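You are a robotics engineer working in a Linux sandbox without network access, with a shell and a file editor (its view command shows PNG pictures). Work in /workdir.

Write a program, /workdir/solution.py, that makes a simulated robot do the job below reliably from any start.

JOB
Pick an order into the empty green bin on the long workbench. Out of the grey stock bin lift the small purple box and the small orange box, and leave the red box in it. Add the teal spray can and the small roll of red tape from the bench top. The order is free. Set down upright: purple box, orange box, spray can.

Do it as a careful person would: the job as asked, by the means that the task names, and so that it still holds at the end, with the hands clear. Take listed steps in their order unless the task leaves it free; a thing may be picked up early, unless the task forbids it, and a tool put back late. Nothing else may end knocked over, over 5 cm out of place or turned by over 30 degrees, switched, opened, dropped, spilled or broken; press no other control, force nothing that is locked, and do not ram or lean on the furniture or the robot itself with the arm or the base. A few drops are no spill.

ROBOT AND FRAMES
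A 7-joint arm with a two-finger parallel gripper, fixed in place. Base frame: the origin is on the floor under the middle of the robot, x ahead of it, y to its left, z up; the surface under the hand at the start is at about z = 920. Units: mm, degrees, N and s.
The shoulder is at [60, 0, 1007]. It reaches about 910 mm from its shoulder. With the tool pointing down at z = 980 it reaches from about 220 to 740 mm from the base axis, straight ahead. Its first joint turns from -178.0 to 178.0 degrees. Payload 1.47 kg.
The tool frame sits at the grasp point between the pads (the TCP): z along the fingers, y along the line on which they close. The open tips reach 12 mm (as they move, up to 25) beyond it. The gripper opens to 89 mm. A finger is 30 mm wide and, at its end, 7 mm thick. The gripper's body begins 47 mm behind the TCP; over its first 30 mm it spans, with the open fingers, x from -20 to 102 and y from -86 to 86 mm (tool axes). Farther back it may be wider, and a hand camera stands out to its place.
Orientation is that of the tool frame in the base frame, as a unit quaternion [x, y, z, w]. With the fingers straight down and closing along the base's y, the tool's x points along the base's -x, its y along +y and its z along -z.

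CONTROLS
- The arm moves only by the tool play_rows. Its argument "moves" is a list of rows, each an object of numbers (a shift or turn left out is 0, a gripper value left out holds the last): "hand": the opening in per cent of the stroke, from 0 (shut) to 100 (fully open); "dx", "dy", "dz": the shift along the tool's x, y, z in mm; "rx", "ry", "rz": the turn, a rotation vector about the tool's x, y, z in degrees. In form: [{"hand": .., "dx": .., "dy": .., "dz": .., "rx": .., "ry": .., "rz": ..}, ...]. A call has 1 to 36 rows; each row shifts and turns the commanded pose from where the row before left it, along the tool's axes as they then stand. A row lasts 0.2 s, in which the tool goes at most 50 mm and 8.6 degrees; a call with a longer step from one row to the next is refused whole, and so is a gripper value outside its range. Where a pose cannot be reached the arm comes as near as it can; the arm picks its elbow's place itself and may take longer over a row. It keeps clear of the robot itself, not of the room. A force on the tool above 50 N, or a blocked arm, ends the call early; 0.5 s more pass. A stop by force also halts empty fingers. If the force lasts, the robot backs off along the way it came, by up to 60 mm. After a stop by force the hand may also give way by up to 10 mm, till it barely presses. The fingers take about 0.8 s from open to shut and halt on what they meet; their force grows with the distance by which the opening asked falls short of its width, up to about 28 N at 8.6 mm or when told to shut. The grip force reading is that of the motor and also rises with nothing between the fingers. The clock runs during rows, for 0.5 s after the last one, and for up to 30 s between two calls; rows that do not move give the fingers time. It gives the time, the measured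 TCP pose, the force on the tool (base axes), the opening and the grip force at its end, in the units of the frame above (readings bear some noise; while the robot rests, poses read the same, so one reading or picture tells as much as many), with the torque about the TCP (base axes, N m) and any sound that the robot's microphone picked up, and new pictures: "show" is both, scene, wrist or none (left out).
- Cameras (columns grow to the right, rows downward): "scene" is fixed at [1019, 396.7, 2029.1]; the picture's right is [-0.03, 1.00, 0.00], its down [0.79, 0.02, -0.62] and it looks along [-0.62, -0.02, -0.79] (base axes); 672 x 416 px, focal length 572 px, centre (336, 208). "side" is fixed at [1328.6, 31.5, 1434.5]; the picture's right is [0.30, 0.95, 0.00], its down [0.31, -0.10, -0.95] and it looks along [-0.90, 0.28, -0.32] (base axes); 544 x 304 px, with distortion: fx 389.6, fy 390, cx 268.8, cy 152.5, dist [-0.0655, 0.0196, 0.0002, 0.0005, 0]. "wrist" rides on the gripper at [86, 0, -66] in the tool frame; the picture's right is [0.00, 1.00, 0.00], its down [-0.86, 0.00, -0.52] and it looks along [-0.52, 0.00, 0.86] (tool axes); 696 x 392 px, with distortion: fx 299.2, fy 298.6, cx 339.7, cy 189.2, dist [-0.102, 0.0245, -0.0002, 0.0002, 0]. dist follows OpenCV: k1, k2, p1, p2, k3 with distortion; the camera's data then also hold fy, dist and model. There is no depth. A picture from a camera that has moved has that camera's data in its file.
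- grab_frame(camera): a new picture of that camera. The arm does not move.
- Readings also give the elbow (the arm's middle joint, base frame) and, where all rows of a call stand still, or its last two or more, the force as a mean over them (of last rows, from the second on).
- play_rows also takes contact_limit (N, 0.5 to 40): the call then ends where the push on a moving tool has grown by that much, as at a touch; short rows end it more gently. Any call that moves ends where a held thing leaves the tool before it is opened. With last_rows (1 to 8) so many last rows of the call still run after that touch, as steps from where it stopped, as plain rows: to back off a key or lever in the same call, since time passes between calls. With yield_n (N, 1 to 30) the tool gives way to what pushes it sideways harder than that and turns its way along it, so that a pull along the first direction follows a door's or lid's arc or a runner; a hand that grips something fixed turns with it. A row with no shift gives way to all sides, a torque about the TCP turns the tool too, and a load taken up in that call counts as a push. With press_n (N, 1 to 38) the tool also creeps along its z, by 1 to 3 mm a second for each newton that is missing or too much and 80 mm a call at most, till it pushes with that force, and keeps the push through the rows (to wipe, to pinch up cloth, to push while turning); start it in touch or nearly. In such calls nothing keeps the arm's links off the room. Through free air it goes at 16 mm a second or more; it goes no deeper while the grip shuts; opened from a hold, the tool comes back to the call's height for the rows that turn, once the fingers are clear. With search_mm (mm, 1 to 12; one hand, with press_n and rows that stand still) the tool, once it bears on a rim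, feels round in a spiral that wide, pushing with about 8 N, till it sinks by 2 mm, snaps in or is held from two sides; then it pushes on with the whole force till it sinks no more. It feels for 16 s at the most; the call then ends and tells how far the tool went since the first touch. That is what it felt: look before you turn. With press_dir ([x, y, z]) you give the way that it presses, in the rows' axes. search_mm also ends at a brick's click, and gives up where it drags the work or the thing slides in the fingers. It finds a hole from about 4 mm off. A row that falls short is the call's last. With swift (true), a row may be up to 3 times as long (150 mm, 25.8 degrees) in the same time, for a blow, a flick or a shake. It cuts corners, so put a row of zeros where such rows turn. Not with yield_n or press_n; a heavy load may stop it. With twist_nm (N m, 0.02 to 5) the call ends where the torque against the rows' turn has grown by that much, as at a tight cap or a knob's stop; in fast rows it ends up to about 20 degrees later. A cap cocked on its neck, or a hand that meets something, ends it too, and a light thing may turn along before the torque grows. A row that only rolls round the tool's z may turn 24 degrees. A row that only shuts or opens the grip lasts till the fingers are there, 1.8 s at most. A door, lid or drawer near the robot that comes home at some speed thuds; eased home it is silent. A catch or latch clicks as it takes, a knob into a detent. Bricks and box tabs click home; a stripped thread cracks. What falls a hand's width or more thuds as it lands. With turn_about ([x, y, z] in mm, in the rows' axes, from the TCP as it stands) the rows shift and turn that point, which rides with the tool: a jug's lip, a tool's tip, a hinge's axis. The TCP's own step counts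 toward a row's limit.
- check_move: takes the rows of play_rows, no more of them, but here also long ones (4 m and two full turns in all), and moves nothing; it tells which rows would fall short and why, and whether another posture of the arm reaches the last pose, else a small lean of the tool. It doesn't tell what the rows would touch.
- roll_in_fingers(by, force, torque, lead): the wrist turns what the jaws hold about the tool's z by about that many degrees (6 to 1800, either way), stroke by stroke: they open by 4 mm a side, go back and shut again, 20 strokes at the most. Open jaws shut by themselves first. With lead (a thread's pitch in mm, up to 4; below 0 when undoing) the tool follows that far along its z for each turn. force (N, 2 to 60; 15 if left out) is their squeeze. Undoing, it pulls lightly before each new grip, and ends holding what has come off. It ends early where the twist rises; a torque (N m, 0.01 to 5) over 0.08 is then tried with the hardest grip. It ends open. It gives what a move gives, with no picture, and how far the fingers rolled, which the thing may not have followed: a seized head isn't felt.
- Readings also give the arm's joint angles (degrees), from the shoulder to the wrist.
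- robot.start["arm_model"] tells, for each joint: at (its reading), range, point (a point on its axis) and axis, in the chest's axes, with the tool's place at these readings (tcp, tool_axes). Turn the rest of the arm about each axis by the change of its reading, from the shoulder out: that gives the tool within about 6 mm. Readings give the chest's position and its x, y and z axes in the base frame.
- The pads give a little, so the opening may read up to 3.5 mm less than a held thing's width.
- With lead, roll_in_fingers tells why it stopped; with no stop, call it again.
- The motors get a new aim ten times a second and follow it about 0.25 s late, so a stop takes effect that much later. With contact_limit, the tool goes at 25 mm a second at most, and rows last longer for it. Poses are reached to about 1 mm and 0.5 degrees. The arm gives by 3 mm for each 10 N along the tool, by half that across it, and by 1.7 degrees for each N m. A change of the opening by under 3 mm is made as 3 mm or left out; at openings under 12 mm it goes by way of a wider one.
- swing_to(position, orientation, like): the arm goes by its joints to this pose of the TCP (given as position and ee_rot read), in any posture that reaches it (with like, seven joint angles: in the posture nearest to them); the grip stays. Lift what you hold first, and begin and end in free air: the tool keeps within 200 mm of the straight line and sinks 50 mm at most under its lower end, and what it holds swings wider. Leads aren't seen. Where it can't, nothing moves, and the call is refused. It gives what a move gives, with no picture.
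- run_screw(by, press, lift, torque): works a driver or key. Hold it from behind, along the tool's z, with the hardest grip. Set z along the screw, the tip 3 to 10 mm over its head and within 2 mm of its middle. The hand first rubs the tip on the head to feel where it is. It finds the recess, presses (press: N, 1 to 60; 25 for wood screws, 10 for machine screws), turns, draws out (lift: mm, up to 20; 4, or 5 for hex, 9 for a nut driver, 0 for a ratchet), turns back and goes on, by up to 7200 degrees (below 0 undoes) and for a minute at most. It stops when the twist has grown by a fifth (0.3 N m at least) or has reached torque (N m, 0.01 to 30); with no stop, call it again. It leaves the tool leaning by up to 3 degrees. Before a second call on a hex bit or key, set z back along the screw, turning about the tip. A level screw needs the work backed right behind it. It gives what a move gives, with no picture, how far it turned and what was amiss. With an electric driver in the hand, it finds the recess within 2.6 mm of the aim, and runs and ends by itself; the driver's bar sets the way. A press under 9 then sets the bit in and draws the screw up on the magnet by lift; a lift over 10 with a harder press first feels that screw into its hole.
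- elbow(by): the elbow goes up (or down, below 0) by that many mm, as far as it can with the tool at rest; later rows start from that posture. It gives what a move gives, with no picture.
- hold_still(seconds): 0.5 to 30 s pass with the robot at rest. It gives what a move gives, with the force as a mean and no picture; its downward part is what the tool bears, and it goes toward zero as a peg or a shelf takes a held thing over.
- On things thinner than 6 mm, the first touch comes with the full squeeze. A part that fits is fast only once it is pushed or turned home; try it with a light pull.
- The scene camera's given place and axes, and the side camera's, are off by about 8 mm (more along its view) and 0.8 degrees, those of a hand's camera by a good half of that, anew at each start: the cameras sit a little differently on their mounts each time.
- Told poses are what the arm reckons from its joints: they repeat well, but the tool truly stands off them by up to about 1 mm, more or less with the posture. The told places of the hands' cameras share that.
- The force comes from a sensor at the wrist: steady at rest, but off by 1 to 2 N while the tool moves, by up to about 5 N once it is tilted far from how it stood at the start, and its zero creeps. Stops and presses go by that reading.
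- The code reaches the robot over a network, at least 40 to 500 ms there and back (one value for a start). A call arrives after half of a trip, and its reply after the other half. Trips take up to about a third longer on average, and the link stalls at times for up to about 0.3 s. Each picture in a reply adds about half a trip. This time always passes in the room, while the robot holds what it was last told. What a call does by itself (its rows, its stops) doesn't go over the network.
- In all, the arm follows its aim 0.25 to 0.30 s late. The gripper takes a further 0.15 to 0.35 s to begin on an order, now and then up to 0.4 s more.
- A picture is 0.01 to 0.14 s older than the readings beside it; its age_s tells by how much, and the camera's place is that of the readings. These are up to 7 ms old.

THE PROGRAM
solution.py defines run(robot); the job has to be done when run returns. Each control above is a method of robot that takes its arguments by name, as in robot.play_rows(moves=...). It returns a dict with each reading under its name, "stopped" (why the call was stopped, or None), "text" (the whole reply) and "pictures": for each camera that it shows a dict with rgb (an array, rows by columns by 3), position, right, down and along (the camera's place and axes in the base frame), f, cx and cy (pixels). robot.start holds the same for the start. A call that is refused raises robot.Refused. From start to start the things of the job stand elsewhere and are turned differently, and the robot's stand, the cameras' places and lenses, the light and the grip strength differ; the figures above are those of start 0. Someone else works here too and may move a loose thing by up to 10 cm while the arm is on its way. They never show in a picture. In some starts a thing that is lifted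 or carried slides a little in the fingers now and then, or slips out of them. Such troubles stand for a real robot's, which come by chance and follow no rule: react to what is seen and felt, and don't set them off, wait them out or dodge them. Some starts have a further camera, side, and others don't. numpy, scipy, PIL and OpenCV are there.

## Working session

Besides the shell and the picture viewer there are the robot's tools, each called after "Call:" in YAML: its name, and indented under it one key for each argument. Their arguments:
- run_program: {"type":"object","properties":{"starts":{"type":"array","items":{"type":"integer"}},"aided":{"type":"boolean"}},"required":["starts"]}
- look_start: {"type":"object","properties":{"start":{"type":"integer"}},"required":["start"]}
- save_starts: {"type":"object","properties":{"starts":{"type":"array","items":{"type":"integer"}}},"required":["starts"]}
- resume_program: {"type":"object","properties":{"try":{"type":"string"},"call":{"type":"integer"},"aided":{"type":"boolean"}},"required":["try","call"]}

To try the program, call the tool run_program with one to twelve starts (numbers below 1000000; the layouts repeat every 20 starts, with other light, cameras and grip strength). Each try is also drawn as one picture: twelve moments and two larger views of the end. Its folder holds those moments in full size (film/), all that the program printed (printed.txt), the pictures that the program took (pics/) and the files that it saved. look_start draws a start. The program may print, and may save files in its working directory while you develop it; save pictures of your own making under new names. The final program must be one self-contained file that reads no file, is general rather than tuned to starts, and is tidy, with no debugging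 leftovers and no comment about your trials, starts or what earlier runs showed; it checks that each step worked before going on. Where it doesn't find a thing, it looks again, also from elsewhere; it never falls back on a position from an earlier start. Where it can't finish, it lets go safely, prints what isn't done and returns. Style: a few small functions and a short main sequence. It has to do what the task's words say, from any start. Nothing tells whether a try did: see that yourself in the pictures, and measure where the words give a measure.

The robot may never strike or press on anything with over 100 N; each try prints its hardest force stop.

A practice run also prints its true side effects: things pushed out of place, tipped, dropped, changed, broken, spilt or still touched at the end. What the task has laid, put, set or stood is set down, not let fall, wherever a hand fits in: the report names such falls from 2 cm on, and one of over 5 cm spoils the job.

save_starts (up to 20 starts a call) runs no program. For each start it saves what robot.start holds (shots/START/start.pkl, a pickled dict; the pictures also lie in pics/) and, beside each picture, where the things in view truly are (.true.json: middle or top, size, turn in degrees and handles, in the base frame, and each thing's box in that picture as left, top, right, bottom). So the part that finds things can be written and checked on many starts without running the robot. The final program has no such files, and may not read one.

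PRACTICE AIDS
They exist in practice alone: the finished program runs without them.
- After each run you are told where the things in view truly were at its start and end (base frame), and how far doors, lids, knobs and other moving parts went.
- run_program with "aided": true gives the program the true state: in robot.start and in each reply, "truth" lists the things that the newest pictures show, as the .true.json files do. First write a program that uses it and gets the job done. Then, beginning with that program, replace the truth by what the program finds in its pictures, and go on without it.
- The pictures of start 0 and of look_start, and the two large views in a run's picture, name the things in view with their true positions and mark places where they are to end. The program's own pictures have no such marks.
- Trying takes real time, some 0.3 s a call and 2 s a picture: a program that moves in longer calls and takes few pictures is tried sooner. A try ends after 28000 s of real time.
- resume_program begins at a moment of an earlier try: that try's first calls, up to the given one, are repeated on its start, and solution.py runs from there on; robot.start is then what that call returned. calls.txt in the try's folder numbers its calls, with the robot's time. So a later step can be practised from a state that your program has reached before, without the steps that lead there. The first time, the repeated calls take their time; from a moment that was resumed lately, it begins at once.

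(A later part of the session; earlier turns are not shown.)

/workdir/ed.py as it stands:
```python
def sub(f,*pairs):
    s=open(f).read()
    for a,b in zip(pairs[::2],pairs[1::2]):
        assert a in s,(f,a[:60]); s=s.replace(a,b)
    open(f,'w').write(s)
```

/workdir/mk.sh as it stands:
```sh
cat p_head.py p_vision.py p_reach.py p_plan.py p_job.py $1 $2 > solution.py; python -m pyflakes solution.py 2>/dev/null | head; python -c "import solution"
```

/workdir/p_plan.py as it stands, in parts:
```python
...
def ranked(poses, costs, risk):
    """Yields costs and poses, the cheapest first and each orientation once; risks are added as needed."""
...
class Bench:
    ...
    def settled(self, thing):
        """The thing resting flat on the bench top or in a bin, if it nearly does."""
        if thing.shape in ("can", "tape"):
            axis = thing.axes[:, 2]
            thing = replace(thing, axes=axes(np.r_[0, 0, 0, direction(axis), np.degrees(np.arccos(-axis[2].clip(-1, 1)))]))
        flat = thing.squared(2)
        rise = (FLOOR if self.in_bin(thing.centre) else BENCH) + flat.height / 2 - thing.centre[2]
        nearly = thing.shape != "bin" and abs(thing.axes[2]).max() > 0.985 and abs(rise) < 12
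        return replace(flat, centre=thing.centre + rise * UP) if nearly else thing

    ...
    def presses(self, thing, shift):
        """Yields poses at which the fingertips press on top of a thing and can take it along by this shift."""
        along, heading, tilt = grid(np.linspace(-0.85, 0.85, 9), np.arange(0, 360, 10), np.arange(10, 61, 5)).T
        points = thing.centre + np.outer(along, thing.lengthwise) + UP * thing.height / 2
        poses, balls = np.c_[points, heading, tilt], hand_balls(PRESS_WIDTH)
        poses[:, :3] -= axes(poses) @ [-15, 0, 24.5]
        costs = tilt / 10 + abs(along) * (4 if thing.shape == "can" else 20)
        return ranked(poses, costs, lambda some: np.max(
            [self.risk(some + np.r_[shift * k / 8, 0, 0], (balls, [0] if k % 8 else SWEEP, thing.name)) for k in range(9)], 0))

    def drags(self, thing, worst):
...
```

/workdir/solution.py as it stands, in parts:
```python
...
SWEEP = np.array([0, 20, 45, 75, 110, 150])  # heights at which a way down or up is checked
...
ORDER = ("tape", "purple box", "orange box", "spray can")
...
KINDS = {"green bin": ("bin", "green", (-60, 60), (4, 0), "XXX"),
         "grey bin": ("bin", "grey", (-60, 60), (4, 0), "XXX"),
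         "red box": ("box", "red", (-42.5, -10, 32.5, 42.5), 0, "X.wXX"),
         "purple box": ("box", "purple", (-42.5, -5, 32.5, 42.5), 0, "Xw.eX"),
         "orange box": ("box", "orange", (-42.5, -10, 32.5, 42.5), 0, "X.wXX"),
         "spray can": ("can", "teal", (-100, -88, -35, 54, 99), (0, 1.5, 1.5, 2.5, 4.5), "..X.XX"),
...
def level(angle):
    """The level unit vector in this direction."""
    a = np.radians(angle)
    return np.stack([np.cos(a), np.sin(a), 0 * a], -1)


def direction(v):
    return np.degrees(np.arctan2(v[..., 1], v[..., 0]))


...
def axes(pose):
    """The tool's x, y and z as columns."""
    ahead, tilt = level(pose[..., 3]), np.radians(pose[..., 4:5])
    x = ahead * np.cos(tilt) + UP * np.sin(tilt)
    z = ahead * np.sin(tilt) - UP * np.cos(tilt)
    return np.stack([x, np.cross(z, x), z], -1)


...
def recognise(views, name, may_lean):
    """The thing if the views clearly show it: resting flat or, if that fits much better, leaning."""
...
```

```bash
cd /workdir; cat p_job.py; cat ed.py; cat rep.sh; cat d_spy.py
```

```text
# ---------------------------------------------------------------- moving and looking

class Setback(Exception):
    """A step did not work out."""


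class Arm:
    """The robot's controls, in terms of tool poses."""

    def __init__(self, robot):
        self.robot, self.reply, self.load = robot, robot.start, None

    @property
    def pose(self):
        _, closing, fingers = Rotation.from_quat(self.reply["ee_rot"]).as_matrix().T
        heading = direction(closing) + 90
        return np.r_[self.reply["position"], heading, np.degrees(np.arctan2(fingers @ level(heading), -fingers[2]))]

    def is_holding(self, load):
        return abs(self.reply["gripper_width"] - grip_width(load)) < 8

    def rows(self, poses):
        places = np.vstack([self.reply["position"], poses[:, :3]])
        turns = Rotation.from_matrix([Rotation.from_quat(self.reply["ee_rot"]).as_matrix(), *axes(poses)])
        back = turns[:-1].inv()
        steps = np.c_[back.apply(np.diff(places, axis=0)), (back * turns[1:]).as_rotvec(degrees=True)]
        return [dict(zip(("dx", "dy", "dz", "rx", "ry", "rz"), map(float, step))) for step in steps]

    def call(self, control, **arguments):
        try:
            return getattr(self.robot, control)(**arguments)
        except self.robot.Refused as refusal:
            raise Setback(str(refusal)) from refusal

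    def can_follow(self, *legs):
        poses = np.vstack(legs)
        some = poses[np.linspace(0, len(poses) - 1, min(len(poses), 36)).round().astype(int)]
        return "would fall short" not in self.call("check_move", moves=self.rows(some))["text"]

    def follow(self, poses, **guard):
        """Moves through the poses. With a contact limit it may stop at a touch, and tells whether it did."""
        for part in np.array_split(poses, len(poses) // 35 + 1):
            self.reply = self.call("play_rows", moves=self.rows(part) + [{"dx": 0.0}], **guard)
            if self.load and self.reply["gripper_width"] < grip_width(self.load) - 8:
                raise Setback("it slipped out of the hand")
            if self.reply["stopped"] and "contact_limit" in guard:
                return True
            if self.reply["stopped"] or apart(self.pose, part[-1]) > 15:
                raise Setback(self.reply["stopped"] or "the arm fell short")
        return False

    def grip(self, width):
        self.reply = self.call("play_rows", moves=[{"hand": min(width / OPENING, 1) * 100.0}, {"dx": 0.0}])

    def picture(self, camera="wrist"):
        return self.call("grab_frame", camera=camera)["pictures"][camera]


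class Scout(Arm):
    """The arm, with what it has seen of the bench."""

    def __init__(self, robot):
        super().__init__(robot)
        self.bench, self.mount, self.glances, self.lost = Bench(), np.zeros(6), [], set()

    def view(self):
        return View(self.picture(), self.mount, self.bench.bins())

    def route(self, goal, hover, *further):
        """The best way to a height over the goal that the arm can follow, and on through further poses."""
        ways = self.bench.routes(self.pose, goal, hover, self.load)
        return next((legs for legs in ways if self.can_follow(*legs, *further)), None)

    def travel(self, legs):
        if not legs:
            raise Setback("there is no way there")
        for leg in legs:
            if apart(leg[-1], self.pose) > 2:
                self.follow(leg)
            sag = forearm(self.pose)[-1, 2] - self.reply["elbow"][2]
            if sag > 35 or forearm(legs[-1][-1])[-1, 2] < RIM + 120:
                self.reply = self.call("elbow", by=200)

    def look_at(self, spot, twist=0, farthest=540, steps=np.zeros((0, 3))):
        """Views of a spot on the bench from high above, and from these steps aside (in the tool's axes)."""
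        twists = np.arange(-60, 91, 30)
        poses = np.array([viewpoint(np.r_[spot[:2], BENCH], t, farthest) for t in twists])
        gaps = self.bench.gaps(poses, hand_balls(OPENING))
        for pose in poses[np.argsort(abs(twists - twist) / 6 - np.minimum(gaps, 40))]:
            stops = within_reach(pose + np.c_[steps @ axes(pose).T, np.zeros((len(steps), 2))])
            if legs := self.route(pose, 0, stops):
                self.travel(legs)
                views = [self.view()]
                for stop in stops:
                    self.follow(between(self.pose, stop))
                    views.append(self.view())
                return views
        raise Setback("there is no way to a viewpoint")

    def survey(self):
        """Glances along the bench, and works out from that how the hand's camera is mounted."""
        pictures = [self.picture()]
        for angle, twist in ((85, -30), (45, 0), (0, 60)):
            with suppress(Setback):
                pictures.append(self.look_at(station(angle), twist)[0].picture)
        self.mount = calibrate(pictures)
        self.glances = [View(picture, self.mount) for picture in pictures]

    def likely_spots(self, name):
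        """Yields where a thing was last, where any camera seems to show it, and then spots all along the bench."""
        if name in self.bench.things:
            yield self.bench.things[name].centre
        views = self.glances + [View(self.picture(c)) for c in self.robot.start["pictures"] if c != "wrist"]
        found = [find([view], name, rests(name)[:3]) for view in views]
        yield from (t.centre for t in sorted(filter(None, found), key=lambda t: -t.score) if t.score > 0.3)
        yield from map(station, range(-50, 111, 40))

    def scan(self, spot, name):
        """Takes in the clutter round a spot, this thing, and those not yet known; tells whether it saw this one."""
        steps = 35 * np.array([[0, 1, 0], [0, -1, 0], [-0.86, 0, -0.52], [0.86, 0, 0.52]])
        views = self.look_at(spot, 0, 400 if name == "spray can" else 540, steps)
        known = self.bench.things
        found = [recognise(views, other, other in known) for other in KINDS if other == name or other not in known]
        found = [t for t in found if t and (t.name == name or np.linalg.norm((t.centre - spot)[:2]) < 180)]
        self.bench.update(found, stereo_points(views))
        return any(thing.name == name for thing in found)

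    def seek(self, name):
        """Scans one likely spot after the other for a thing; tells whether it found it."""
        tried = []
        for spot in self.likely_spots(name):
            if 200 < radius(spot) < 1000 and all(np.linalg.norm((spot - old)[:2]) > 100 for old in tried):
                tried.append(spot)
                with suppress(Setback):
                    if self.scan(spot, name):
                        self.lost.discard(name)
                        return True
        self.lost.add(name)
        return False

    def refresh(self, view):
        """Brings up to date what lies near the middle of this view; returns the names of what it shows clearly."""
        middle = view.on_plane(view.lens[:2, 2], BENCH)[0]
        near = [thing for thing in self.bench.things.values() if np.linalg.norm((thing.centre - middle)[:2]) < 200]
        seen = [track(view, thing) for thing in near if not (self.load and thing.name == self.load.name)]
        seen = [thing for thing in seen if thing and thing.score > 0.5]
        self.bench.update(seen)
        return [thing.name for thing in seen]

    def review(self, name):
        """Looks at a thing from above, and seeks it if it is not clearly where it was; tells whether it saw it."""
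        last = self.bench.things.get(name)
        seen = last and name not in self.lost and name in self.refresh(self.look_at(last.centre)[0])
        return seen and np.linalg.norm(self.bench.things[name].centre - last.centre) < 10 or self.seek(name)


# ---------------------------------------------------------------- handling

class Picker(Scout):
    """Takes things to the green bin."""

    def __init__(self, robot):
        super().__init__(robot)
        self.placed = set()

    def choose_grasp(self, thing):
        """The grasp that, with the place it leads to, costs least, and its own cost."""
        best, worst, tried = (None, np.inf), 120, set()
        for cost, grasp in self.bench.grasps(thing):
            load = thing.in_hand(grasp)
            hold = tuple(np.r_[load.centre / 10, load.axes[:, 2] * 20].round())
            if cost > worst - 1:
                break
            if hold not in tried:
                more, _ = next(self.bench.places(load, grasp, worst - cost), (np.inf, None))
                if cost + more < worst:
                    if not self.route(grasp, 100, grasp):
                        continue
                    best, worst = (grasp, cost), cost + more
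                tried.add(hold)
        return best

    def approach(self, thing, pose, width):
        """Goes down to a pose on a thing, correcting it by two close looks; returns the thing as seen last."""
        top = thing.centre[2] + thing.height / 2
        entry = max(top + 25 - pose[2], 0)
        self.grip(width)
        self.travel(self.route(pose, entry + 60))
        for height in (entry + 5, 0):
            view = self.view()
            seen = thing if view.hides(np.r_[thing.centre[:2], top], thing.name) else track(view, thing)
            if not seen:
                self.lost.add(thing.name)
                raise Setback("it is no longer there")
            self.bench.update([seen])
            if seen.distance(thing.balls()[:, :3]).max() > 9:
                raise Setback("it has moved")
            pose, thing = pose + np.r_[seen.centre - thing.centre, 0, 0], seen
            if self.follow(climb(pose, self.pose[2] - pose[2], height, 4), contact_limit=5):
                self.follow(climb(self.pose, 0, 4))
                if self.pose[2] > top + 2:
                    raise Setback("the hand touched something on its way down")
        return thing

    def drag(self, thing, worst):
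        """Slides a thing under the fingertips to where a grasp costs less; tells whether there was a way to."""
        for pose, shift in self.bench.drags(thing, worst):
            if self.route(pose, 100, pose, pose + np.r_[shift, 0, 0]):
                thing = self.approach(thing, raised(pose, 6), PRESS_WIDTH)
                if not self.follow(climb(self.pose, 0, -20, 2), contact_limit=4):
                    raise Setback("the fingertips did not find it")
                steps = np.linspace(self.pose, self.pose + np.r_[shift, 0, 0], 34)[1:]
                self.follow(steps, press_n=12, press_dir=[float(v) for v in -axes(pose)[2]])
                self.bench.update([replace(thing, centre=thing.centre + shift)])
                return True
        return False

    def pick(self, thing, grasp):
        width = open_width(thing.in_hand(grasp))
        load = self.approach(thing, grasp, width).in_hand(self.pose).squared(1)
        unloaded = self.reply["force"][2]
        self.grip(0)
        if not self.is_holding(load):
            self.grip(width)
            self.lost.add(thing.name)
            raise Setback("the grip missed")
        self.load = load
        self.placed.discard(thing.name)
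        self.follow(climb(self.pose, 0, 25, 8))
        if unloaded - self.reply["force"][2] > 7:
            raise Setback("it is caught on something")
        if self.check_load(self.view()) > 12:
            raise Setback("it slid in the fingers")

    def check_load(self, view):
        """Sees, and tells, how far the load has slid."""
        thing = self.load.carried(self.pose)
        drop = slide(view, thing, axes(self.pose)[:, 1])
        self.load = replace(thing, centre=thing.centre - drop * UP).in_hand(self.pose)
        return drop

    def set_down(self, place):
        """Lowers the load and lets go once it stands on something at the right height; tells whether it did."""
        self.follow(between(self.pose, raised(place, HOVER)))
        touched = (self.follow(climb(place, HOVER, 20, 5), contact_limit=8)
                   or self.follow(climb(place, 20, -14, 2), contact_limit=5))
        expected = self.load.carried(place).centre[2]
        if abs(self.pose[2] - place[2]) > 8:
            self.check_load(self.view())
        if not touched or abs(self.load.carried(self.pose).centre[2] - expected) > 12:
            self.follow(climb(place, self.pose[2] - place[2], HOVER))
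            return False
        self.placed.add(self.load.name)
        self.release()
        return True

    def release(self):
        load, self.load = self.load, None
        thing = load.carried(self.pose)
        self.bench.update([replace(thing, centre=np.r_[thing.centre[:2], BENCH + thing.height / 2])])
        self.grip(open_width(load))

    def deliver(self):
        """Carries the load over its place, looks, and sets it down there."""
        misses = 0
        for _ in range(7):
            for _, place in itertools.islice(self.bench.places(self.load, self.pose), misses // 2, 12):
                if legs := self.route(place, HOVER, place):
                    break
            else:
                break
            if apart(self.pose, raised(place, HOVER)) > 30:
                self.travel(legs)
            elif self.set_down(place):
                return
            else:
                misses += 1
            view = self.view()
            self.check_load(view)
            self.refresh(view)
        raise Setback("it could not be set down")

    def let_go(self, origin):
        """After a setback: puts the load back where it was taken, unless it has fallen."""
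        self.lost.add(self.load.name)
        if self.is_holding(self.load):
            with suppress(Setback):
                if apart(self.pose, origin) > 45:
                    self.travel(self.route(origin, 40))
            with suppress(Setback):
                self.follow(climb(self.pose, 0, BENCH + 25 - self.pose[2], 3), contact_limit=5)
        self.release()

    def move_on(self, thing):
        """Takes a thing one step nearer to standing in the green bin; tells whether there was a way to."""
        grasp, cost = self.choose_grasp(thing)
        if cost > 30 and thing.height < 100 and self.drag(thing, cost - 10):
            return True
        if grasp is None:
            self.lost.add(thing.name)
            return False
        try:
            self.pick(thing, grasp)
            self.deliver()
        finally:
            if self.load:
                self.let_go(grasp)
        return True

    def is_done(self, name):
        return name in self.placed - self.lost and any(
            thing.name == name and not turns_needed(thing.shape, thing.axes[2]) for thing in self.bench.contents())

    def bring(self, name):
        """Works on a thing until it is seen to stand in the green bin."""
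        for _ in range(9):
            try:
                if not self.review(name) or self.is_done(name) or not self.move_on(self.bench.things[name]):
                    return
            except Setback as setback:
                print(f"{name}: {setback}")


def station(angle):
    return np.r_[SHOULDER[:2] + 480 * level(angle)[:2], BENCH]


def run(robot):
    picker = Picker(robot)
    picker.survey()
    for name in ("green bin", "red box", *ORDER):
        if name not in picker.bench.things:
            picker.seek(name)
    if "green bin" in picker.bench.things:
        for name in 2 * ORDER:  # the second round checks that it all still holds
            picker.bring(name)
        with suppress(Setback):
            picker.look_at(picker.bench.things["green bin"].centre)
    for name in ORDER:
        if not picker.is_done(name):
            print(f"Not done: the {name} has not been set down in the green bin.")
def sub(f,*pairs):
    s=open(f).read()
    for a,b in zip(pairs[::2],pairs[1::2]):
        assert a in s,(f,a[:60]); s=s.replace(a,b)
    open(f,'w').write(s)
for d in runs/$1*; do echo "== $d"; grep -h "TEXT\|check (\|elbow\|!! moved\|^[a-zA-Z]\|set_down.*False\|drop [1-9][0-9]\|drop [4-9]\|drop -[4-9]\|drag\|let_go\|scan.*False" $d/out.txt | grep -v "^cpu\|out of reach, approached as far as the arm can: row 1 \[" | sed 's/the commanded pose is now the measured one//; s/array//' | cut -c1-${2:-190}; done


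# ---- dev only
import pickle, io, contextlib, time, traceback
np.set_printoptions(precision=1, suppress=True, linewidth=170)
LOG=[];MOUNT=[];TRUE={};TAG=['start']
NAMES={'rivets box':'purple','wall anchors box':'orange','roofing nails box':'red','starting fluid spray can':'can','electrical tape roll':'tape','green parts bin':'green'}
class Spy:
    def __init__(s,robot):
        s.robot=robot; s.start=robot.start; s.Refused=robot.Refused; s.n=0; s.last=0; s.take(robot.start)
    def __getattr__(s,name):
        def call(**k):
            s.n+=1; r=getattr(s.robot,name)(**k)
            if name=='check_move':
                if 'would fall' in r['text']: print('   check',r['text'][r['text'].find('('):][:110].replace('\n','|'))
            else: s.take(r)
            return r
        return call
    def take(s,r):
        if 'position' in r:
            s.r=r; a=Arm(s); a.reply=r; d=np.array(r['elbow'])-forearm(a.pose)[-1]
            if d[2]<-35 and not r.get('pictures') and s.n-getattr(s,'last',0)>8: s.last=s.n; print('   elbow',s.n,d,a.pose,r['joint angles'])
        for t in r.get('truth',[]):
            n=NAMES.get(t['name'],t['name']); c=np.array(t.get('centre',t.get('top')))
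            if n=='parts bin':
                g=[x for x in r['truth'] if x['name']=='green parts bin']
                if g and np.hypot(*(np.array(g[0]['top'])-c)[:2])<30: continue
                if not g and 'green' in TRUE and np.hypot(*(TRUE['green'][0]-c)[:2])<120: continue
                n='grey'
            if n=='green': c=c+[0,0,57]
            if n in TRUE and 'friction' not in n and 'caster' not in n and 'masking' not in n and np.linalg.norm(TRUE[n][0]-c)>3 and s.r['finger_force']<10: print('   !! moved',n,TRUE[n],'->',c,t.get('yaw'),t.get('tilt'),'t',s.r['t'],'tcp',s.r['position'])
            TRUE[n]=(c,t.get('yaw',0),t.get('tilt',0))
        ex=[l for l in r['text'].split('\n') if l.split(':')[0] not in ('hardest press of base, trunk or arm so far','stops so far','t','position','ee_rot','force','mean force','moment','gripper_width','finger_force','joint angles','elbow',"joints allow a turn about the tool's z of",'chest position','chest axes','taken')]
        if ex and s.n and 'as much as was asked' not in r['text']: print('   TEXT call',s.n,'t',s.r['t'],'|'.join(ex)[:230],s.r['position'],'F',s.r['force'],'w',s.r['gripper_width'])
        for cam,pic in r.get('pictures',{}).items():
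            d={k:v for k,v in pic.items() if k!='rgb'}; d['png']=cv2.imencode('.png',pic['rgb'])[1]
            LOG.append(dict(mount=MOUNT[0].mount if MOUNT else None,tag=TAG[0],n=s.n,cam=cam,pic=d,true=dict(TRUE),p=np.array(s.r['position']),R=Rotation.from_quat(s.r['ee_rot']).as_matrix(),w=s.r['gripper_width']))
SHORT={'purple box':'purple','orange box':'orange','red box':'red','spray can':'can','tape':'tape','green bin':'green','grey bin':'grey'}
def err(t,frame=None):
    if t is None: return 'None'
    n=SHORT[t.name]; o=f'{n} s{t.score:.2f} up{t.axes[2].round(2).tolist()}'
    if n not in TRUE: return o+f' at {t.centre}'
    c,yaw,tilt=TRUE[n]; d=t.centre-c
    if frame is not None: d=d@frame
    o+=f' err {d}'
    if t.shape in('box','bin') and not tilt: o+=f' dyaw {wrap(2*(direction(t.axes[:,0])-yaw))/2:.1f}'
    return o+(f' tilt {tilt}' if tilt else '')
def spy_fn(name,show):
    f=globals()[name]
    def g(*a,**k):
        r=f(*a,**k); print('     ',name,show(r,*a)); return r
    globals()[name]=g
def spy_method(name,show=None,tag=None):
    f=getattr(Picker,name)
    def g(s,*a,**k):
        if tag: TAG[0]=name+'_'+tag(s,*a)
        t0=time.process_time(); r=f(s,*a,**k)
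        if show: print('  ',name,f'#{s.robot.n} t{s.reply["t"]:.0f} cpu{time.process_time()-t0:.0f}',show(s,r,*a))
        return r
    setattr(Picker,name,g)
spy_fn('recognise',lambda r,v,n,m:err(r) if r else n+' None'); spy_fn('track',lambda r,v,t:err(r) if r else t.name+' None')
rp=lambda p:'None' if p is None else f'{p} r{radius(p):.0f} roll{wrap(p[3]-bearing(p)):.0f}'
spy_method('survey',lambda s,r:s.mount,lambda s:MOUNT.append(s) or '')
spy_method('scan',lambda s,r,spot,n:f'{n} {spot} {r}',lambda s,spot,n:SHORT[n])
spy_method('review',None,lambda s,n:SHORT[n])
spy_method('choose_grasp',lambda s,r,t:f'{t.name} {rp(r[0])} cost {r[1]:.1f} depth {t.centre[2]+t.height/2-r[0][2] if r[0] is not None else 0:.0f}')
BENCHES=[]
def keep(s,t):
    BENCHES.append(dict(n=s.robot.n,things={k:vars(v) for k,v in s.bench.things.items()},top=s.bench.top.astype('f4'),clutter=s.bench.clutter.astype('f4'),pose=s.pose)); return SHORT[t.name]
spy_method('move_on',None,keep)
spy_method('approach',None,lambda s,t,*a:SHORT[t.name])
spy_method('drag',lambda s,r,t,w:f'{r} {s.pose}')
spy_method('pick',lambda s,r,*a:f'w {s.reply["gripper_width"]} F {s.reply["force"]} joints {s.reply["joint angles"]}')
spy_method('check_load',lambda s,r,v:f'drop {r} {s.load.centre} '+err(s.load.carried(s.pose),axes(s.pose)))
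_travel=Picker.travel
def travel(s,legs):
    if legs and s.load: print(f'   carry from z{s.pose[2]:.0f} at z{legs[1][0][2]:.0f} to z{legs[2][-1][2]:.0f} rows',[len(l) for l in legs])
    return _travel(s,legs)
Picker.travel=travel
spy_method('deliver',None,lambda s:SHORT[s.load.name])
spy_method('set_down',lambda s,r,p:f'{r} {rp(p)} dz {s.pose[2]-p[2]:.1f} uv {s.bench.things["green bin"].local(p[:3])[:2]}')
spy_method('let_go',lambda s,r,o:s.pose)
_run=run
def run(robot):
    buf=io.StringIO(); t0=time.process_time()
    try:
        with contextlib.redirect_stdout(buf):
            try: _run(Spy(robot))
            except Exception: traceback.print_exc(file=buf); raise
    finally:
        pickle.dump(LOG,open('log.pkl','wb')); pickle.dump(BENCHES,open('bench.pkl','wb')); open('out.txt','w').write(buf.getvalue()+f'cpu {time.process_time()-t0:.0f}\n')
        print('\n'.join(l for l in buf.getvalue().split('\n') if l and not l.startswith(' '))[-500:])
```

```bash
cd /workdir; awk 'length>120{print FILENAME": "FNR": "$0}' p_*.py; ls runs | tail -8; ls runs/028_start117
```

```text
p_plan.py: 51:         points = thing.centre + np.cross(level(heading + 90), up) * shift[:, None] + np.outer(flat.height / 2 - depth, up)
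p_plan.py: 94:             thing = replace(thing, axes=axes(np.r_[0, 0, 0, direction(axis), np.degrees(np.arccos(-axis[2].clip(-1, 1)))]))
p_plan.py: 190:             [self.risk(some + np.r_[shift * k / 8, 0, 0], (balls, [0] if k % 8 else SWEEP, thing.name)) for k in range(9)], 0))
026_start22
027_start33
027_start34
027_start47
028_start115
028_start116
028_start117
028_start118
calls.txt
film
film.png
pics
printed.txt
solution.py
```

View /workdir/runs/028_start117/film.png

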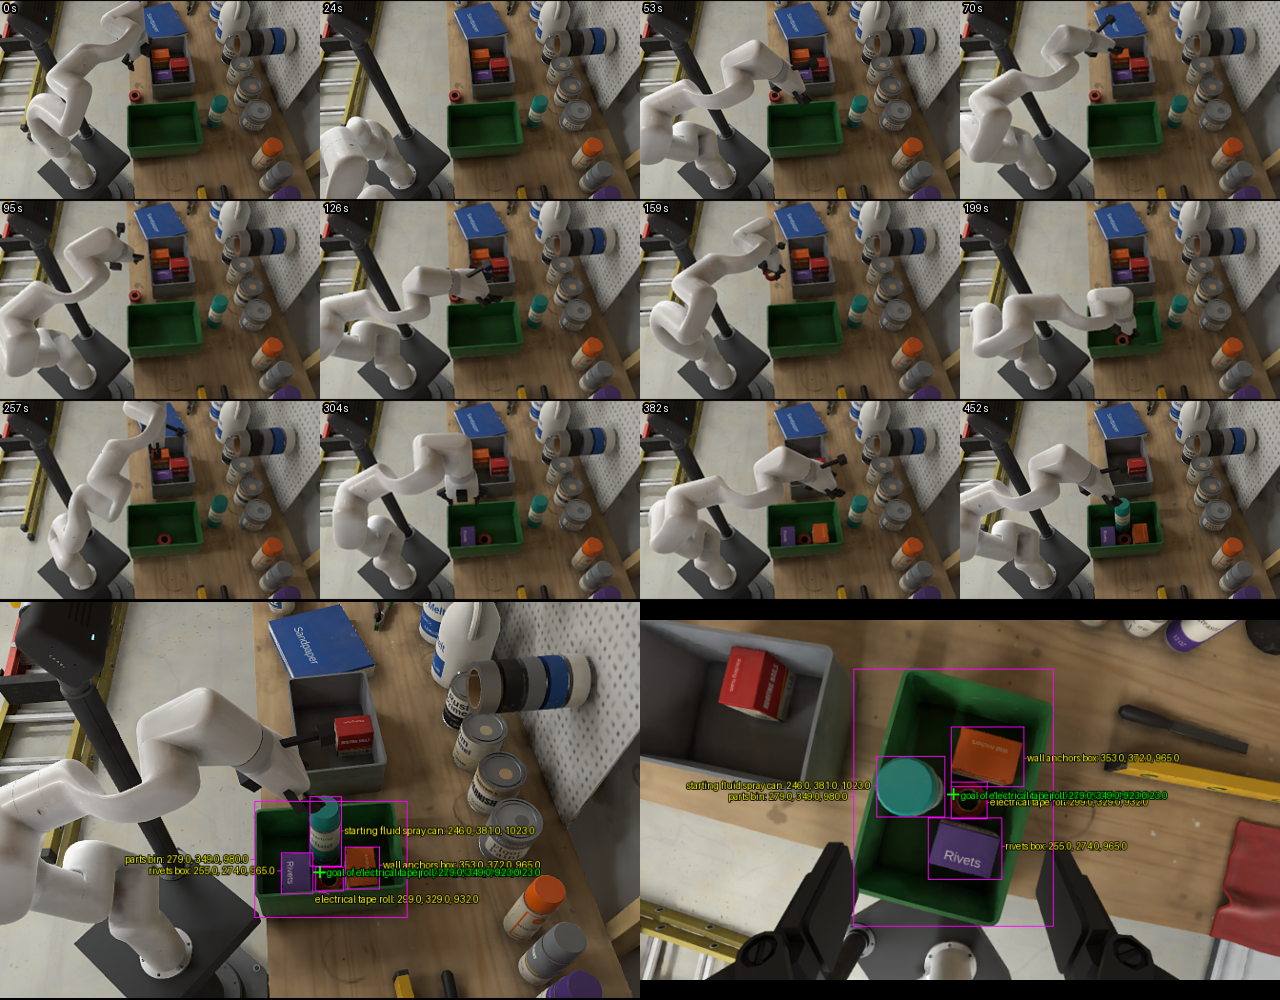

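```bash
cd /workdir; cat runs/028_start117/printed.txt; python - <<'E'
from ed import sub
sub('p_plan.py',
"""        points = thing.centre + np.cross(level(heading + 90), up) * shift[:, None] + np.outer(flat.height / 2 - depth, up)
""",
"""        points = thing.centre + np.outer(flat.height / 2 - depth, up)
        points += np.cross(level(heading + 90), up) * shift[:, None]
""",
"""            axis = thing.axes[:, 2]
            thing = replace(thing, axes=axes(np.r_[0, 0, 0, direction(axis), np.degrees(np.arccos(-axis[2].clip(-1, 1)))]))
""",
"""            tilt = np.degrees(np.arccos(-thing.axes[2, 2].clip(-1, 1)))
            thing = replace(thing, axes=axes(np.r_[0, 0, 0, direction(thing.axes[:, 2]), tilt]))
""",
"""        costs = tilt / 10 + abs(along) * (4 if thing.shape == "can" else 20)
        return ranked(poses, costs, lambda some: np.max(
            [self.risk(some + np.r_[shift * k / 8, 0, 0], (balls, [0] if k % 8 else SWEEP, thing.name)) for k in range(9)], 0))
""",
"""
        def risk(starts):
            return np.max([self.risk(starts + np.r_[shift * k / 8, 0, 0], (balls, [0] if k % 8 else SWEEP, thing.name))
                           for k in range(9)], 0)

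        return ranked(poses, tilt / 10 + abs(along) * (4 if thing.shape == "can" else 20), risk)
""")
sub('p_job.py',
"""        found = [recognise(views, other, other in known) for other in KINDS if other == name or other not in known]
""",
"""        wanted = [other for other in KINDS if other == name or other not in known]
        found = [recognise(views, other, other in known and other in ORDER) for other in wanted]
""")
E
sh mk.sh; awk 'length>120{print FILENAME": "FNR": "$0}' solution.py; wc -l solution.py
```

```text
tape: it slipped out of the hand
1112 solution.py
```

Call:
run_program:
  starts: [200,201,202,203,204,205,206,207,208,209]

```text
start 200: the program ran to its end; ended at 358 s after 215 calls; force stops 0; side effects: none; picture: runs/029_start200/film.png
truly, at the start (base frame, mm): rivets box middle [134.0, 601.0, 965.0], turned -135.0 degrees; green parts bin top [340.0, 282.0, 923.0], turned -124.0 degrees; wall anchors box middle [35.0, 700.0, 965.0], turned -135.0 degrees; starting fluid spray can middle [555.0, 486.0, 1020.0], turned 88.0 degrees; electrical tape roll middle [307.0, 575.0, 929.0], turned -69.0 degrees; parts bin middle [340.0, 282.0, 980.0], turned -124.0 degrees; parts bin middle [113.0, 679.0, 980.0], turned -135.0 degrees; roofing nails box middle [148.0, 714.0, 965.0], turned -135.0 degrees; duct tape roll middle [387.0, 812.0, 1211.0], turned -45.0 degrees; quart floor paint can middle [588.0, 691.0, 981.0], turned 21.0 degrees; marking spray can middle [711.0, 540.0, 1020.0], turned 39.0 degrees
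truly, at the end (base frame, mm): rivets box middle [262.0, 293.0, 965.0], turned -124.0 degrees; green parts bin top [340.0, 282.0, 923.0], turned -124.0 degrees; wall anchors box middle [403.0, 227.0, 965.0], turned 147.0 degrees; starting fluid spray can middle [365.0, 321.0, 1023.0], turned 85.0 degrees; electrical tape roll middle [326.0, 261.0, 932.0], turned -37.0 degrees; parts bin middle [340.0, 282.0, 980.0], turned -124.0 degrees

start 201: the program ran to its end; ended at 491 s after 309 calls; force stops 1, the hardest at 74 N; side effects: none; picture: runs/029_start201/film.png
truly, at the start (base frame, mm): rivets box middle [170.0, 495.0, 965.0], turned -135.0 degrees; green parts bin top [428.0, 355.0, 923.0], turned -136.0 degrees; wall anchors box middle [71.0, 594.0, 965.0], turned -135.0 degrees; starting fluid spray can middle [590.0, 424.0, 1020.0], turned 26.0 degrees; electrical tape roll middle [49.0, 431.0, 929.0], turned -32.0 degrees; parts bin middle [148.0, 573.0, 980.0], turned -135.0 degrees; roofing nails box middle [184.0, 608.0, 965.0], turned -135.0 degrees
truly, at the end (base frame, mm): rivets box middle [356.0, 380.0, 965.0], turned -136.0 degrees; green parts bin top [428.0, 355.0, 923.0], turned -136.0 degrees; wall anchors box middle [453.0, 279.0, 965.0], turned -136.0 degrees; starting fluid spray can middle [468.0, 393.0, 1023.0], turned 70.0 degrees; electrical tape roll middle [411.0, 336.0, 932.0], turned -170.0 degrees; parts bin middle [428.0, 355.0, 980.0], turned -136.0 degrees; duct tape roll middle [423.0, 706.0, 1211.0], turned -45.0 degrees; friction tape roll middle [455.0, 738.0, 1211.0], turned -45.0 degrees; marking spray can middle [746.0, 434.0, 1020.0], turned 39.0 degrees
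truly, parts that move: first caster wheel turns from 0 (shut) to 360 (open) degrees: -0 at the start, -0 to -0 on the way, -0 at the end
spray can: it could not be set down

start 202: the program ran to its end; ended at 432 s after 233 calls; force stops 0; side effects: none; picture: runs/029_start202/film.png
truly, at the start (base frame, mm): rivets box middle [99.0, 495.0, 965.0], turned -135.0 degrees; green parts bin top [435.0, 94.0, 923.0], turned 40.0 degrees; wall anchors box middle [0.0, 594.0, 965.0], turned -135.0 degrees; starting fluid spray can middle [659.0, 561.0, 953.0], turned 148.0 degrees; electrical tape roll middle [163.0, 349.0, 929.0], turned -123.0 degrees; parts bin middle [78.0, 573.0, 980.0], turned -135.0 degrees; roofing nails box middle [113.0, 608.0, 965.0], turned -135.0 degrees; duct tape roll middle [352.0, 706.0, 1211.0], turned -45.0 degrees; friction tape roll middle [385.0, 738.0, 1211.0], turned -45.0 degrees
truly, at the end (base frame, mm): rivets box middle [364.0, 128.0, 965.0], turned -141.0 degrees; green parts bin top [435.0, 94.0, 923.0], turned 40.0 degrees; wall anchors box middle [453.0, 18.0, 965.0], turned -140.0 degrees; starting fluid spray can middle [474.0, 137.0, 1023.0], turned 160.0 degrees; electrical tape roll middle [415.0, 76.0, 932.0], turned 180.0 degrees; parts bin middle [435.0, 94.0, 980.0], turned 40.0 degrees

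start 203: the program ran to its end; ended at 516 s after 328 calls; force stops 1, the hardest at 52 N; side effects: none; picture: runs/029_start203/film.png
truly, at the start (base frame, mm): rivets box middle [134.0, 601.0, 965.0], turned -135.0 degrees; green parts bin top [389.0, 361.0, 923.0], turned -135.0 degrees; wall anchors box middle [35.0, 700.0, 965.0], turned -135.0 degrees; starting fluid spray can middle [431.0, 533.0, 1020.0], turned -129.0 degrees; electrical tape roll middle [150.0, 424.0, 929.0], turned 56.0 degrees; parts bin middle [389.0, 361.0, 980.0], turned -135.0 degrees; spirit level middle [726.0, 160.0, 946.0], turned -41.0 degrees; flat file middle [739.0, 264.0, 930.0], turned -45.0 degrees
truly, at the end (base frame, mm): rivets box middle [301.0, 377.0, 965.0], turned -132.0 degrees; green parts bin top [376.0, 355.0, 923.0], turned -131.0 degrees; wall anchors box middle [406.0, 284.0, 965.0], turned -131.0 degrees; starting fluid spray can middle [415.0, 399.0, 1023.0], turned -131.0 degrees; electrical tape roll middle [360.0, 338.0, 932.0], turned 147.0 degrees; parts bin middle [376.0, 355.0, 980.0], turned -131.0 degrees
truly, parts that move: first caster wheel turns from 0 (shut) to 360 (open) degrees: -0 at the start, -0 to -0 on the way, -0 at the end; second caster wheel turns from 0 (shut) to 360 (open) degrees: 0 at the start, 0 to 0 on the way, 0 at the end
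tape: it has moved
spray can: it could not be set down

start 204: the program ran to its end; ended at 356 s after 212 calls; force stops 0; side effects: none; picture: runs/029_start204/film.png
truly, at the start (base frame, mm): rivets box middle [99.0, 566.0, 965.0], turned -135.0 degrees; green parts bin top [353.0, 260.0, 923.0], turned -40.0 degrees; wall anchors box middle [0.0, 665.0, 965.0], turned -135.0 degrees; starting fluid spray can middle [432.0, 504.0, 1020.0], turned 130.0 degrees; electrical tape roll middle [-12.0, 474.0, 929.0], turned 29.0 degrees; parts bin middle [78.0, 643.0, 980.0], turned -135.0 degrees; roofing nails box middle [113.0, 679.0, 965.0], turned -135.0 degrees
truly, at the end (base frame, mm): rivets box middle [281.0, 230.0, 965.0], turned 140.0 degrees; green parts bin top [353.0, 260.0, 923.0], turned -40.0 degrees; wall anchors box middle [399.0, 339.0, 965.0], turned -130.0 degrees; starting fluid spray can middle [388.0, 228.0, 1023.0], turned 111.0 degrees; electrical tape roll middle [338.0, 278.0, 932.0], turned -65.0 degrees; parts bin middle [353.0, 260.0, 980.0], turned -40.0 degrees

start 205: the program ran to its end; ended at 438 s after 213 calls; force stops 0; side effects: none; picture: runs/029_start205/film.png
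truly, at the start (base frame, mm): rivets box middle [420.0, 230.0, 965.0], turned 180.0 degrees; green parts bin top [371.0, -269.0, 923.0], turned -179.0 degrees; wall anchors box middle [420.0, 370.0, 965.0], turned 180.0 degrees; starting fluid spray can middle [640.0, -55.0, 1020.0], turned -141.0 degrees; electrical tape roll middle [282.0, 83.0, 929.0], turned -138.0 degrees; parts bin middle [460.0, 300.0, 980.0], turned 180.0 degrees; roofing nails box middle [510.0, 300.0, 965.0], turned 180.0 degrees; duct tape roll middle [748.0, 200.0, 1211.0], turned -90.0 degrees
truly, at the end (base frame, mm): rivets box middle [333.0, -200.0, 965.0], turned -179.0 degrees; green parts bin top [371.0, -269.0, 923.0], turned -179.0 degrees; wall anchors box middle [356.0, -355.0, 965.0], turned 91.0 degrees; starting fluid spray can middle [420.0, -269.0, 1023.0], turned -178.0 degrees; electrical tape roll middle [345.0, -270.0, 932.0], turned 172.0 degrees; parts bin middle [371.0, -269.0, 980.0], turned -179.0 degrees

start 206: the program ran to its end; ended at 379 s after 216 calls; force stops 0; side effects: none; picture: runs/029_start206/film.png
truly, at the start (base frame, mm): rivets box middle [170.0, 495.0, 965.0], turned -135.0 degrees; green parts bin top [378.0, 169.0, 923.0], turned -133.0 degrees; wall anchors box middle [71.0, 594.0, 965.0], turned -135.0 degrees; starting fluid spray can middle [778.0, 549.0, 1020.0], turned -85.0 degrees; electrical tape roll middle [296.0, 419.0, 929.0], turned 173.0 degrees; parts bin middle [148.0, 573.0, 980.0], turned -135.0 degrees; roofing nails box middle [184.0, 608.0, 965.0], turned -135.0 degrees; parts bin middle [378.0, 169.0, 980.0], turned -133.0 degrees; duct tape roll middle [423.0, 706.0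, 1211.0], turned -45.0 degrees; friction tape roll middle [455.0, 738.0, 1211.0], turned -45.0 degrees
truly, at the end (base frame, mm): rivets box middle [303.0, 192.0, 965.0], turned -133.0 degrees; green parts bin top [378.0, 169.0, 923.0], turned -133.0 degrees; wall anchors box middle [405.0, 96.0, 965.0], turned -133.0 degrees; starting fluid spray can middle [413.0, 207.0, 1023.0], turned -53.0 degrees; electrical tape roll middle [360.0, 148.0, 932.0], turned -164.0 degrees; parts bin middle [378.0, 169.0, 980.0], turned -133.0 degrees

start 207: the program ran to its end; ended at 797 s after 513 calls; force stops 0; side effects: none; picture: runs/029_start207/film.png
truly, at the start (base frame, mm): rivets box middle [134.0, 601.0, 965.0], turned -135.0 degrees; green parts bin top [406.0, 262.0, 923.0], turned 44.0 degrees; wall anchors box middle [35.0, 700.0, 965.0], turned -135.0 degrees; starting fluid spray can middle [574.0, 472.0, 1020.0], turned 54.0 degrees; electrical tape roll middle [312.0, 530.0, 929.0], turned 36.0 degrees; parts bin middle [113.0, 679.0, 980.0], turned -135.0 degrees; roofing nails box middle [148.0, 714.0, 965.0], turned -135.0 degrees; parts bin middle [406.0, 262.0, 980.0], turned 44.0 degrees
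truly, at the end (base frame, mm): rivets box middle [330.0, 287.0, 965.0], turned -136.0 degrees; green parts bin top [406.0, 262.0, 923.0], turned 44.0 degrees; wall anchors box middle [429.0, 187.0, 965.0], turned -135.0 degrees; starting fluid spray can middle [439.0, 294.0, 1023.0], turned 59.0 degrees; electrical tape roll middle [390.0, 246.0, 932.0], turned 87.0 degrees; parts bin middle [406.0, 262.0, 980.0], turned 44.0 degrees
tape: it slipped out of the hand
tape: it slipped out of the hand
tape: it slipped out of the hand
tape: it slipped out of the hand
spray can: it could not be set down
spray can: it could not be set down
spray can: it slid in the fingers

start 208: the program ran to its end; ended at 306 s after 215 calls; force stops 0; side effects: none; picture: runs/029_start208/film.png
truly, at the start (base frame, mm): rivets box middle [170.0, 566.0, 965.0], turned -135.0 degrees; green parts bin top [468.0, 427.0, 923.0], turned 50.0 degrees; wall anchors box middle [71.0, 665.0, 965.0], turned -135.0 degrees; starting fluid spray can middle [734.0, 371.0, 1020.0], turned 57.0 degrees; electrical tape roll middle [175.0, 367.0, 929.0], turned 122.0 degrees; parts bin middle [468.0, 427.0, 980.0], turned 50.0 degrees; parts bin middle [148.0, 643.0, 980.0], turned -135.0 degrees
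truly, at the end (base frame, mm): rivets box middle [391.0, 443.0, 965.0], turned -130.0 degrees; green parts bin top [468.0, 427.0, 923.0], turned 50.0 degrees; wall anchors box middle [499.0, 353.0, 965.0], turned -130.0 degrees; starting fluid spray can middle [499.0, 461.0, 1023.0], turned 78.0 degrees; electrical tape roll middle [452.0, 406.0, 932.0], turned 106.0 degrees; parts bin middle [468.0, 427.0, 980.0], turned 50.0 degrees; duct tape roll middle [423.0, 776.0, 1211.0], turned -45.0 degrees; marking spray can middle [746.0, 505.0, 1020.0], turned 39.0 degrees; friction tape roll middle [455.0, 809.0, 1211.0], turned -45.0 degrees

start 209: the program ran to its end; ended at 413 s after 241 calls; force stops 0; side effects: none; picture: runs/029_start209/film.png
truly, at the start (base frame, mm): rivets box middle [134.0, 460.0, 965.0], turned -135.0 degrees; green parts bin top [368.0, 185.0, 923.0], turned 49.0 degrees; wall anchors box middle [35.0, 559.0, 965.0], turned -135.0 degrees; starting fluid spray can middle [549.0, 270.0, 1020.0], turned -40.0 degrees; electrical tape roll middle [278.0, 394.0, 929.0], turned -113.0 degrees; parts bin middle [368.0, 185.0, 980.0], turned 49.0 degrees; parts bin middle [113.0, 537.0, 980.0], turned -135.0 degrees; roofing nails box middle [148.0, 573.0, 965.0], turned -135.0 degrees; duct tape roll middle [387.0, 670.0, 1211.0], turned -45.0 degrees
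truly, at the end (base frame, mm): rivets box middle [293.0, 206.0, 965.0], turned -132.0 degrees; green parts bin top [368.0, 185.0, 923.0], turned 49.0 degrees; wall anchors box middle [397.0, 112.0, 965.0], turned -131.0 degrees; starting fluid spray can middle [399.0, 222.0, 1023.0], turned -35.0 degrees; electrical tape roll middle [351.0, 166.0, 932.0], turned -78.0 degrees; parts bin middle [368.0, 185.0, 980.0], turned 49.0 degrees
orange box: it slid in the fingers
```

```bash
cd /workdir; head -c 1500 runs/029_start201/calls.txt; echo; grep -n -i "stop\|force" runs/029_start201/calls.txt | head; sed -n '175,260p' runs/029_start201/calls.txt | cut -c1-200; ls runs/029_start201/pics | tail -30
```

```text
1 0.5 s grab_frame
2 0.8 s check_move
3 2.3 s play_rows
4 6.4 s play_rows
5 8.3 s play_rows
6 8.4 s grab_frame
7 8.8 s check_move
8 10.1 s play_rows
9 12.9 s play_rows
10 14.2 s play_rows
11 14.4 s grab_frame
12 14.7 s check_move
13 19.2 s play_rows
14 19.4 s grab_frame
15 20.3 s grab_frame
16 20.6 s grab_frame
17 21.6 s check_move
18 26.1 s play_rows
19 26.3 s grab_frame
20 27.9 s play_rows
21 28.0 s grab_frame
22 29.8 s play_rows
23 30.0 s grab_frame
24 31.6 s play_rows
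25 31.8 s grab_frame
26 33.6 s play_rows
27 33.7 s grab_frame
28 45.5 s grab_frame
29 45.8 s grab_frame
30 49.1 s check_move
31 50.2 s play_rows
32 53.1 s play_rows
33 54.2 s play_rows
34 54.4 s grab_frame
35 56.0 s play_rows
36 56.1 s grab_frame
37 57.9 s play_rows
38 58.1 s grab_frame
39 59.7 s play_rows
40 59.9 s grab_frame
41 61.7 s play_rows
42 61.8 s grab_frame
43 68.5 s grab_frame
44 68.7 s grab_frame
45 71.8 s check_move
46 74.3 s play_rows
47 74.5 s grab_frame
48 76.1 s play_rows
49 76.2 s grab_frame
50 78.0 s play_rows
51 78.2 s grab_frame
52 80.0 s play_rows
53 80.2 s grab_frame
54 82.0 s play_rows
55 82.1 s grab_frame
56 86.3 s check_move
57 87.8 s play_rows
58 88.0 s grab_frame
59 88.9 s check_move
60 91.1 s play_rows
61 91.4 s check_move
62 93.5 s play_rows
63 96.6 s play_rows
64 99.1 s play_rows
65 99.2 s grab_frame
66 103.1 s play_rows
67 103.2 s grab_frame
68 105.7 s play_rows
69 107.9 s play_rows
70 109.6 s play_rows
71 109.8 s grab_frame
72 110.2 s check_move
73 112.7 s play_rows
74 117.8 
175 284.0 s play_rows
176 284.1 s grab_frame
177 285.3 s check_move
178 286.6 s play_rows
179 290.0 s play_rows
180 290.2 s grab_frame
181 291.8 s play_rows
182 291.9 s grab_frame
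183 293.1 s check_move
184 294.8 s play_rows
185 298.1 s play_rows
186 298.3 s grab_frame
187 299.9 s play_rows
188 300.1 s grab_frame
189 301.1 s check_move
190 302.4 s play_rows
191 306.8 s play_rows
192 306.9 s grab_frame
193 308.8 s play_rows
194 308.9 s grab_frame
195 309.9 s check_move
196 311.1 s play_rows
197 313.2 s play_rows
198 313.4 s grab_frame
199 314.7 s check_move
200 316.8 s play_rows
201 321.0 s play_rows
202 321.2 s grab_frame
203 323.0 s play_rows
204 323.2 s grab_frame
205 324.3 s check_move
206 326.6 s play_rows
207 329.0 s play_rows
208 330.2 s play_rows
209 332.2 s play_rows
210 332.4 s check_move
211 334.1 s play_rows
212 336.6 s play_rows
213 337.7 s play_rows
214 337.9 s grab_frame
215 339.5 s play_rows
216 339.6 s grab_frame
217 341.4 s play_rows
218 341.6 s grab_frame
219 343.2 s play_rows
220 343.4 s grab_frame
221 345.2 s play_rows
222 345.3 s grab_frame
223 352.4 s check_move
224 354.5 s play_rows
225 354.7 s check_move
226 355.8 s play_rows
227 358.1 s play_rows
228 361.5 s play_rows
229 361.7 s grab_frame
230 365.9 s play_rows
231 366.1 s grab_frame
232 370.5 s play_rows
233 372.7 s play_rows
234 374.5 s play_rows
235 374.7 s grab_frame
236 375.1 s check_move
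237 378.2 s play_rows
238 382.1 s play_rows
239 384.0 s play_rows
240 384.2 s grab_frame
241 384.6 s check_move
242 385.9 s play_rows
243 392.6 s play_rows
244 396.0 s play_rows
245 397.7 s play_rows
246 397.9 s check_move
247 402.2 s play_rows
248 403.7 s play_rows
249 404.8 s play_rows
250 405.0 s grab_frame
251 405.3 s check_move
252 406.4 s play_rows
253 407.9 s play_rows
254 408.1 s grab_frame
255 409.7 s play_rows
256 409.9 s grab_frame
257 411.9 s play_rows
258 412.1 s grab_frame
259 413.6 s play_rows
260 413.8 s grab_frame
290_wrist.json
290_wrist.png
292_wrist.json
292_wrist.png
294_wrist.json
294_wrist.png
296_wrist.json
296_wrist.png
298_wrist.json
298_wrist.png
307_wrist.json
307_wrist.png
309_wrist.json
309_wrist.png
313_wrist.json
313_wrist.png
319_wrist.json
319_wrist.png
330_wrist.json
330_wrist.png
334_wrist.json
334_wrist.png
337_wrist.json
337_wrist.png
340_wrist.json
340_wrist.png
344_wrist.json
344_wrist.png
348_wrist.json
348_wrist.png
```

View /workdir/runs/029_start201/film.png

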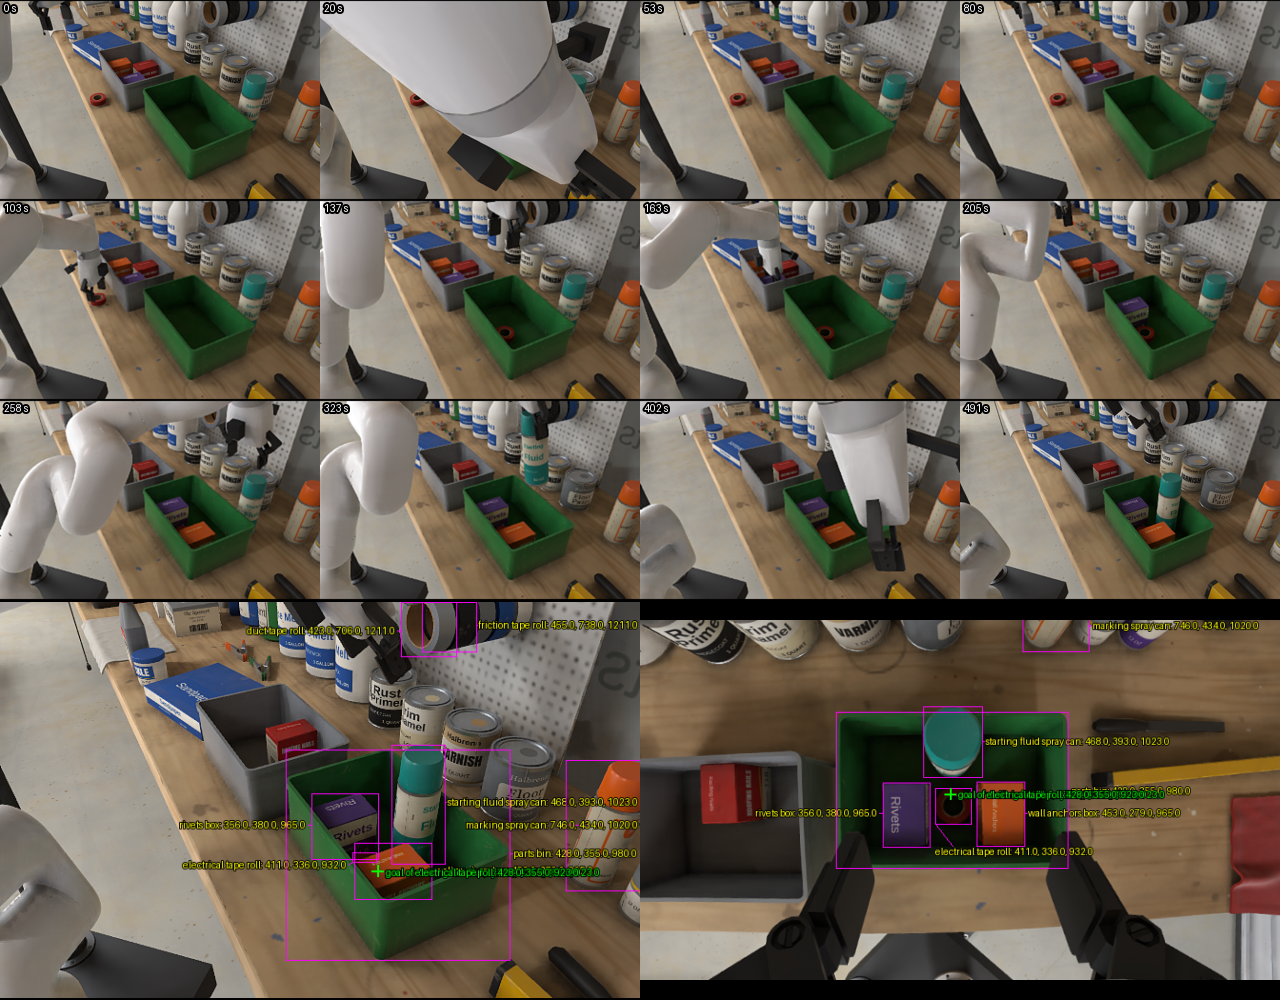

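```bash
cd /workdir; cp solution.py sol_029.py; sh mk.sh d_spy.py
```

```text
(no output)
```

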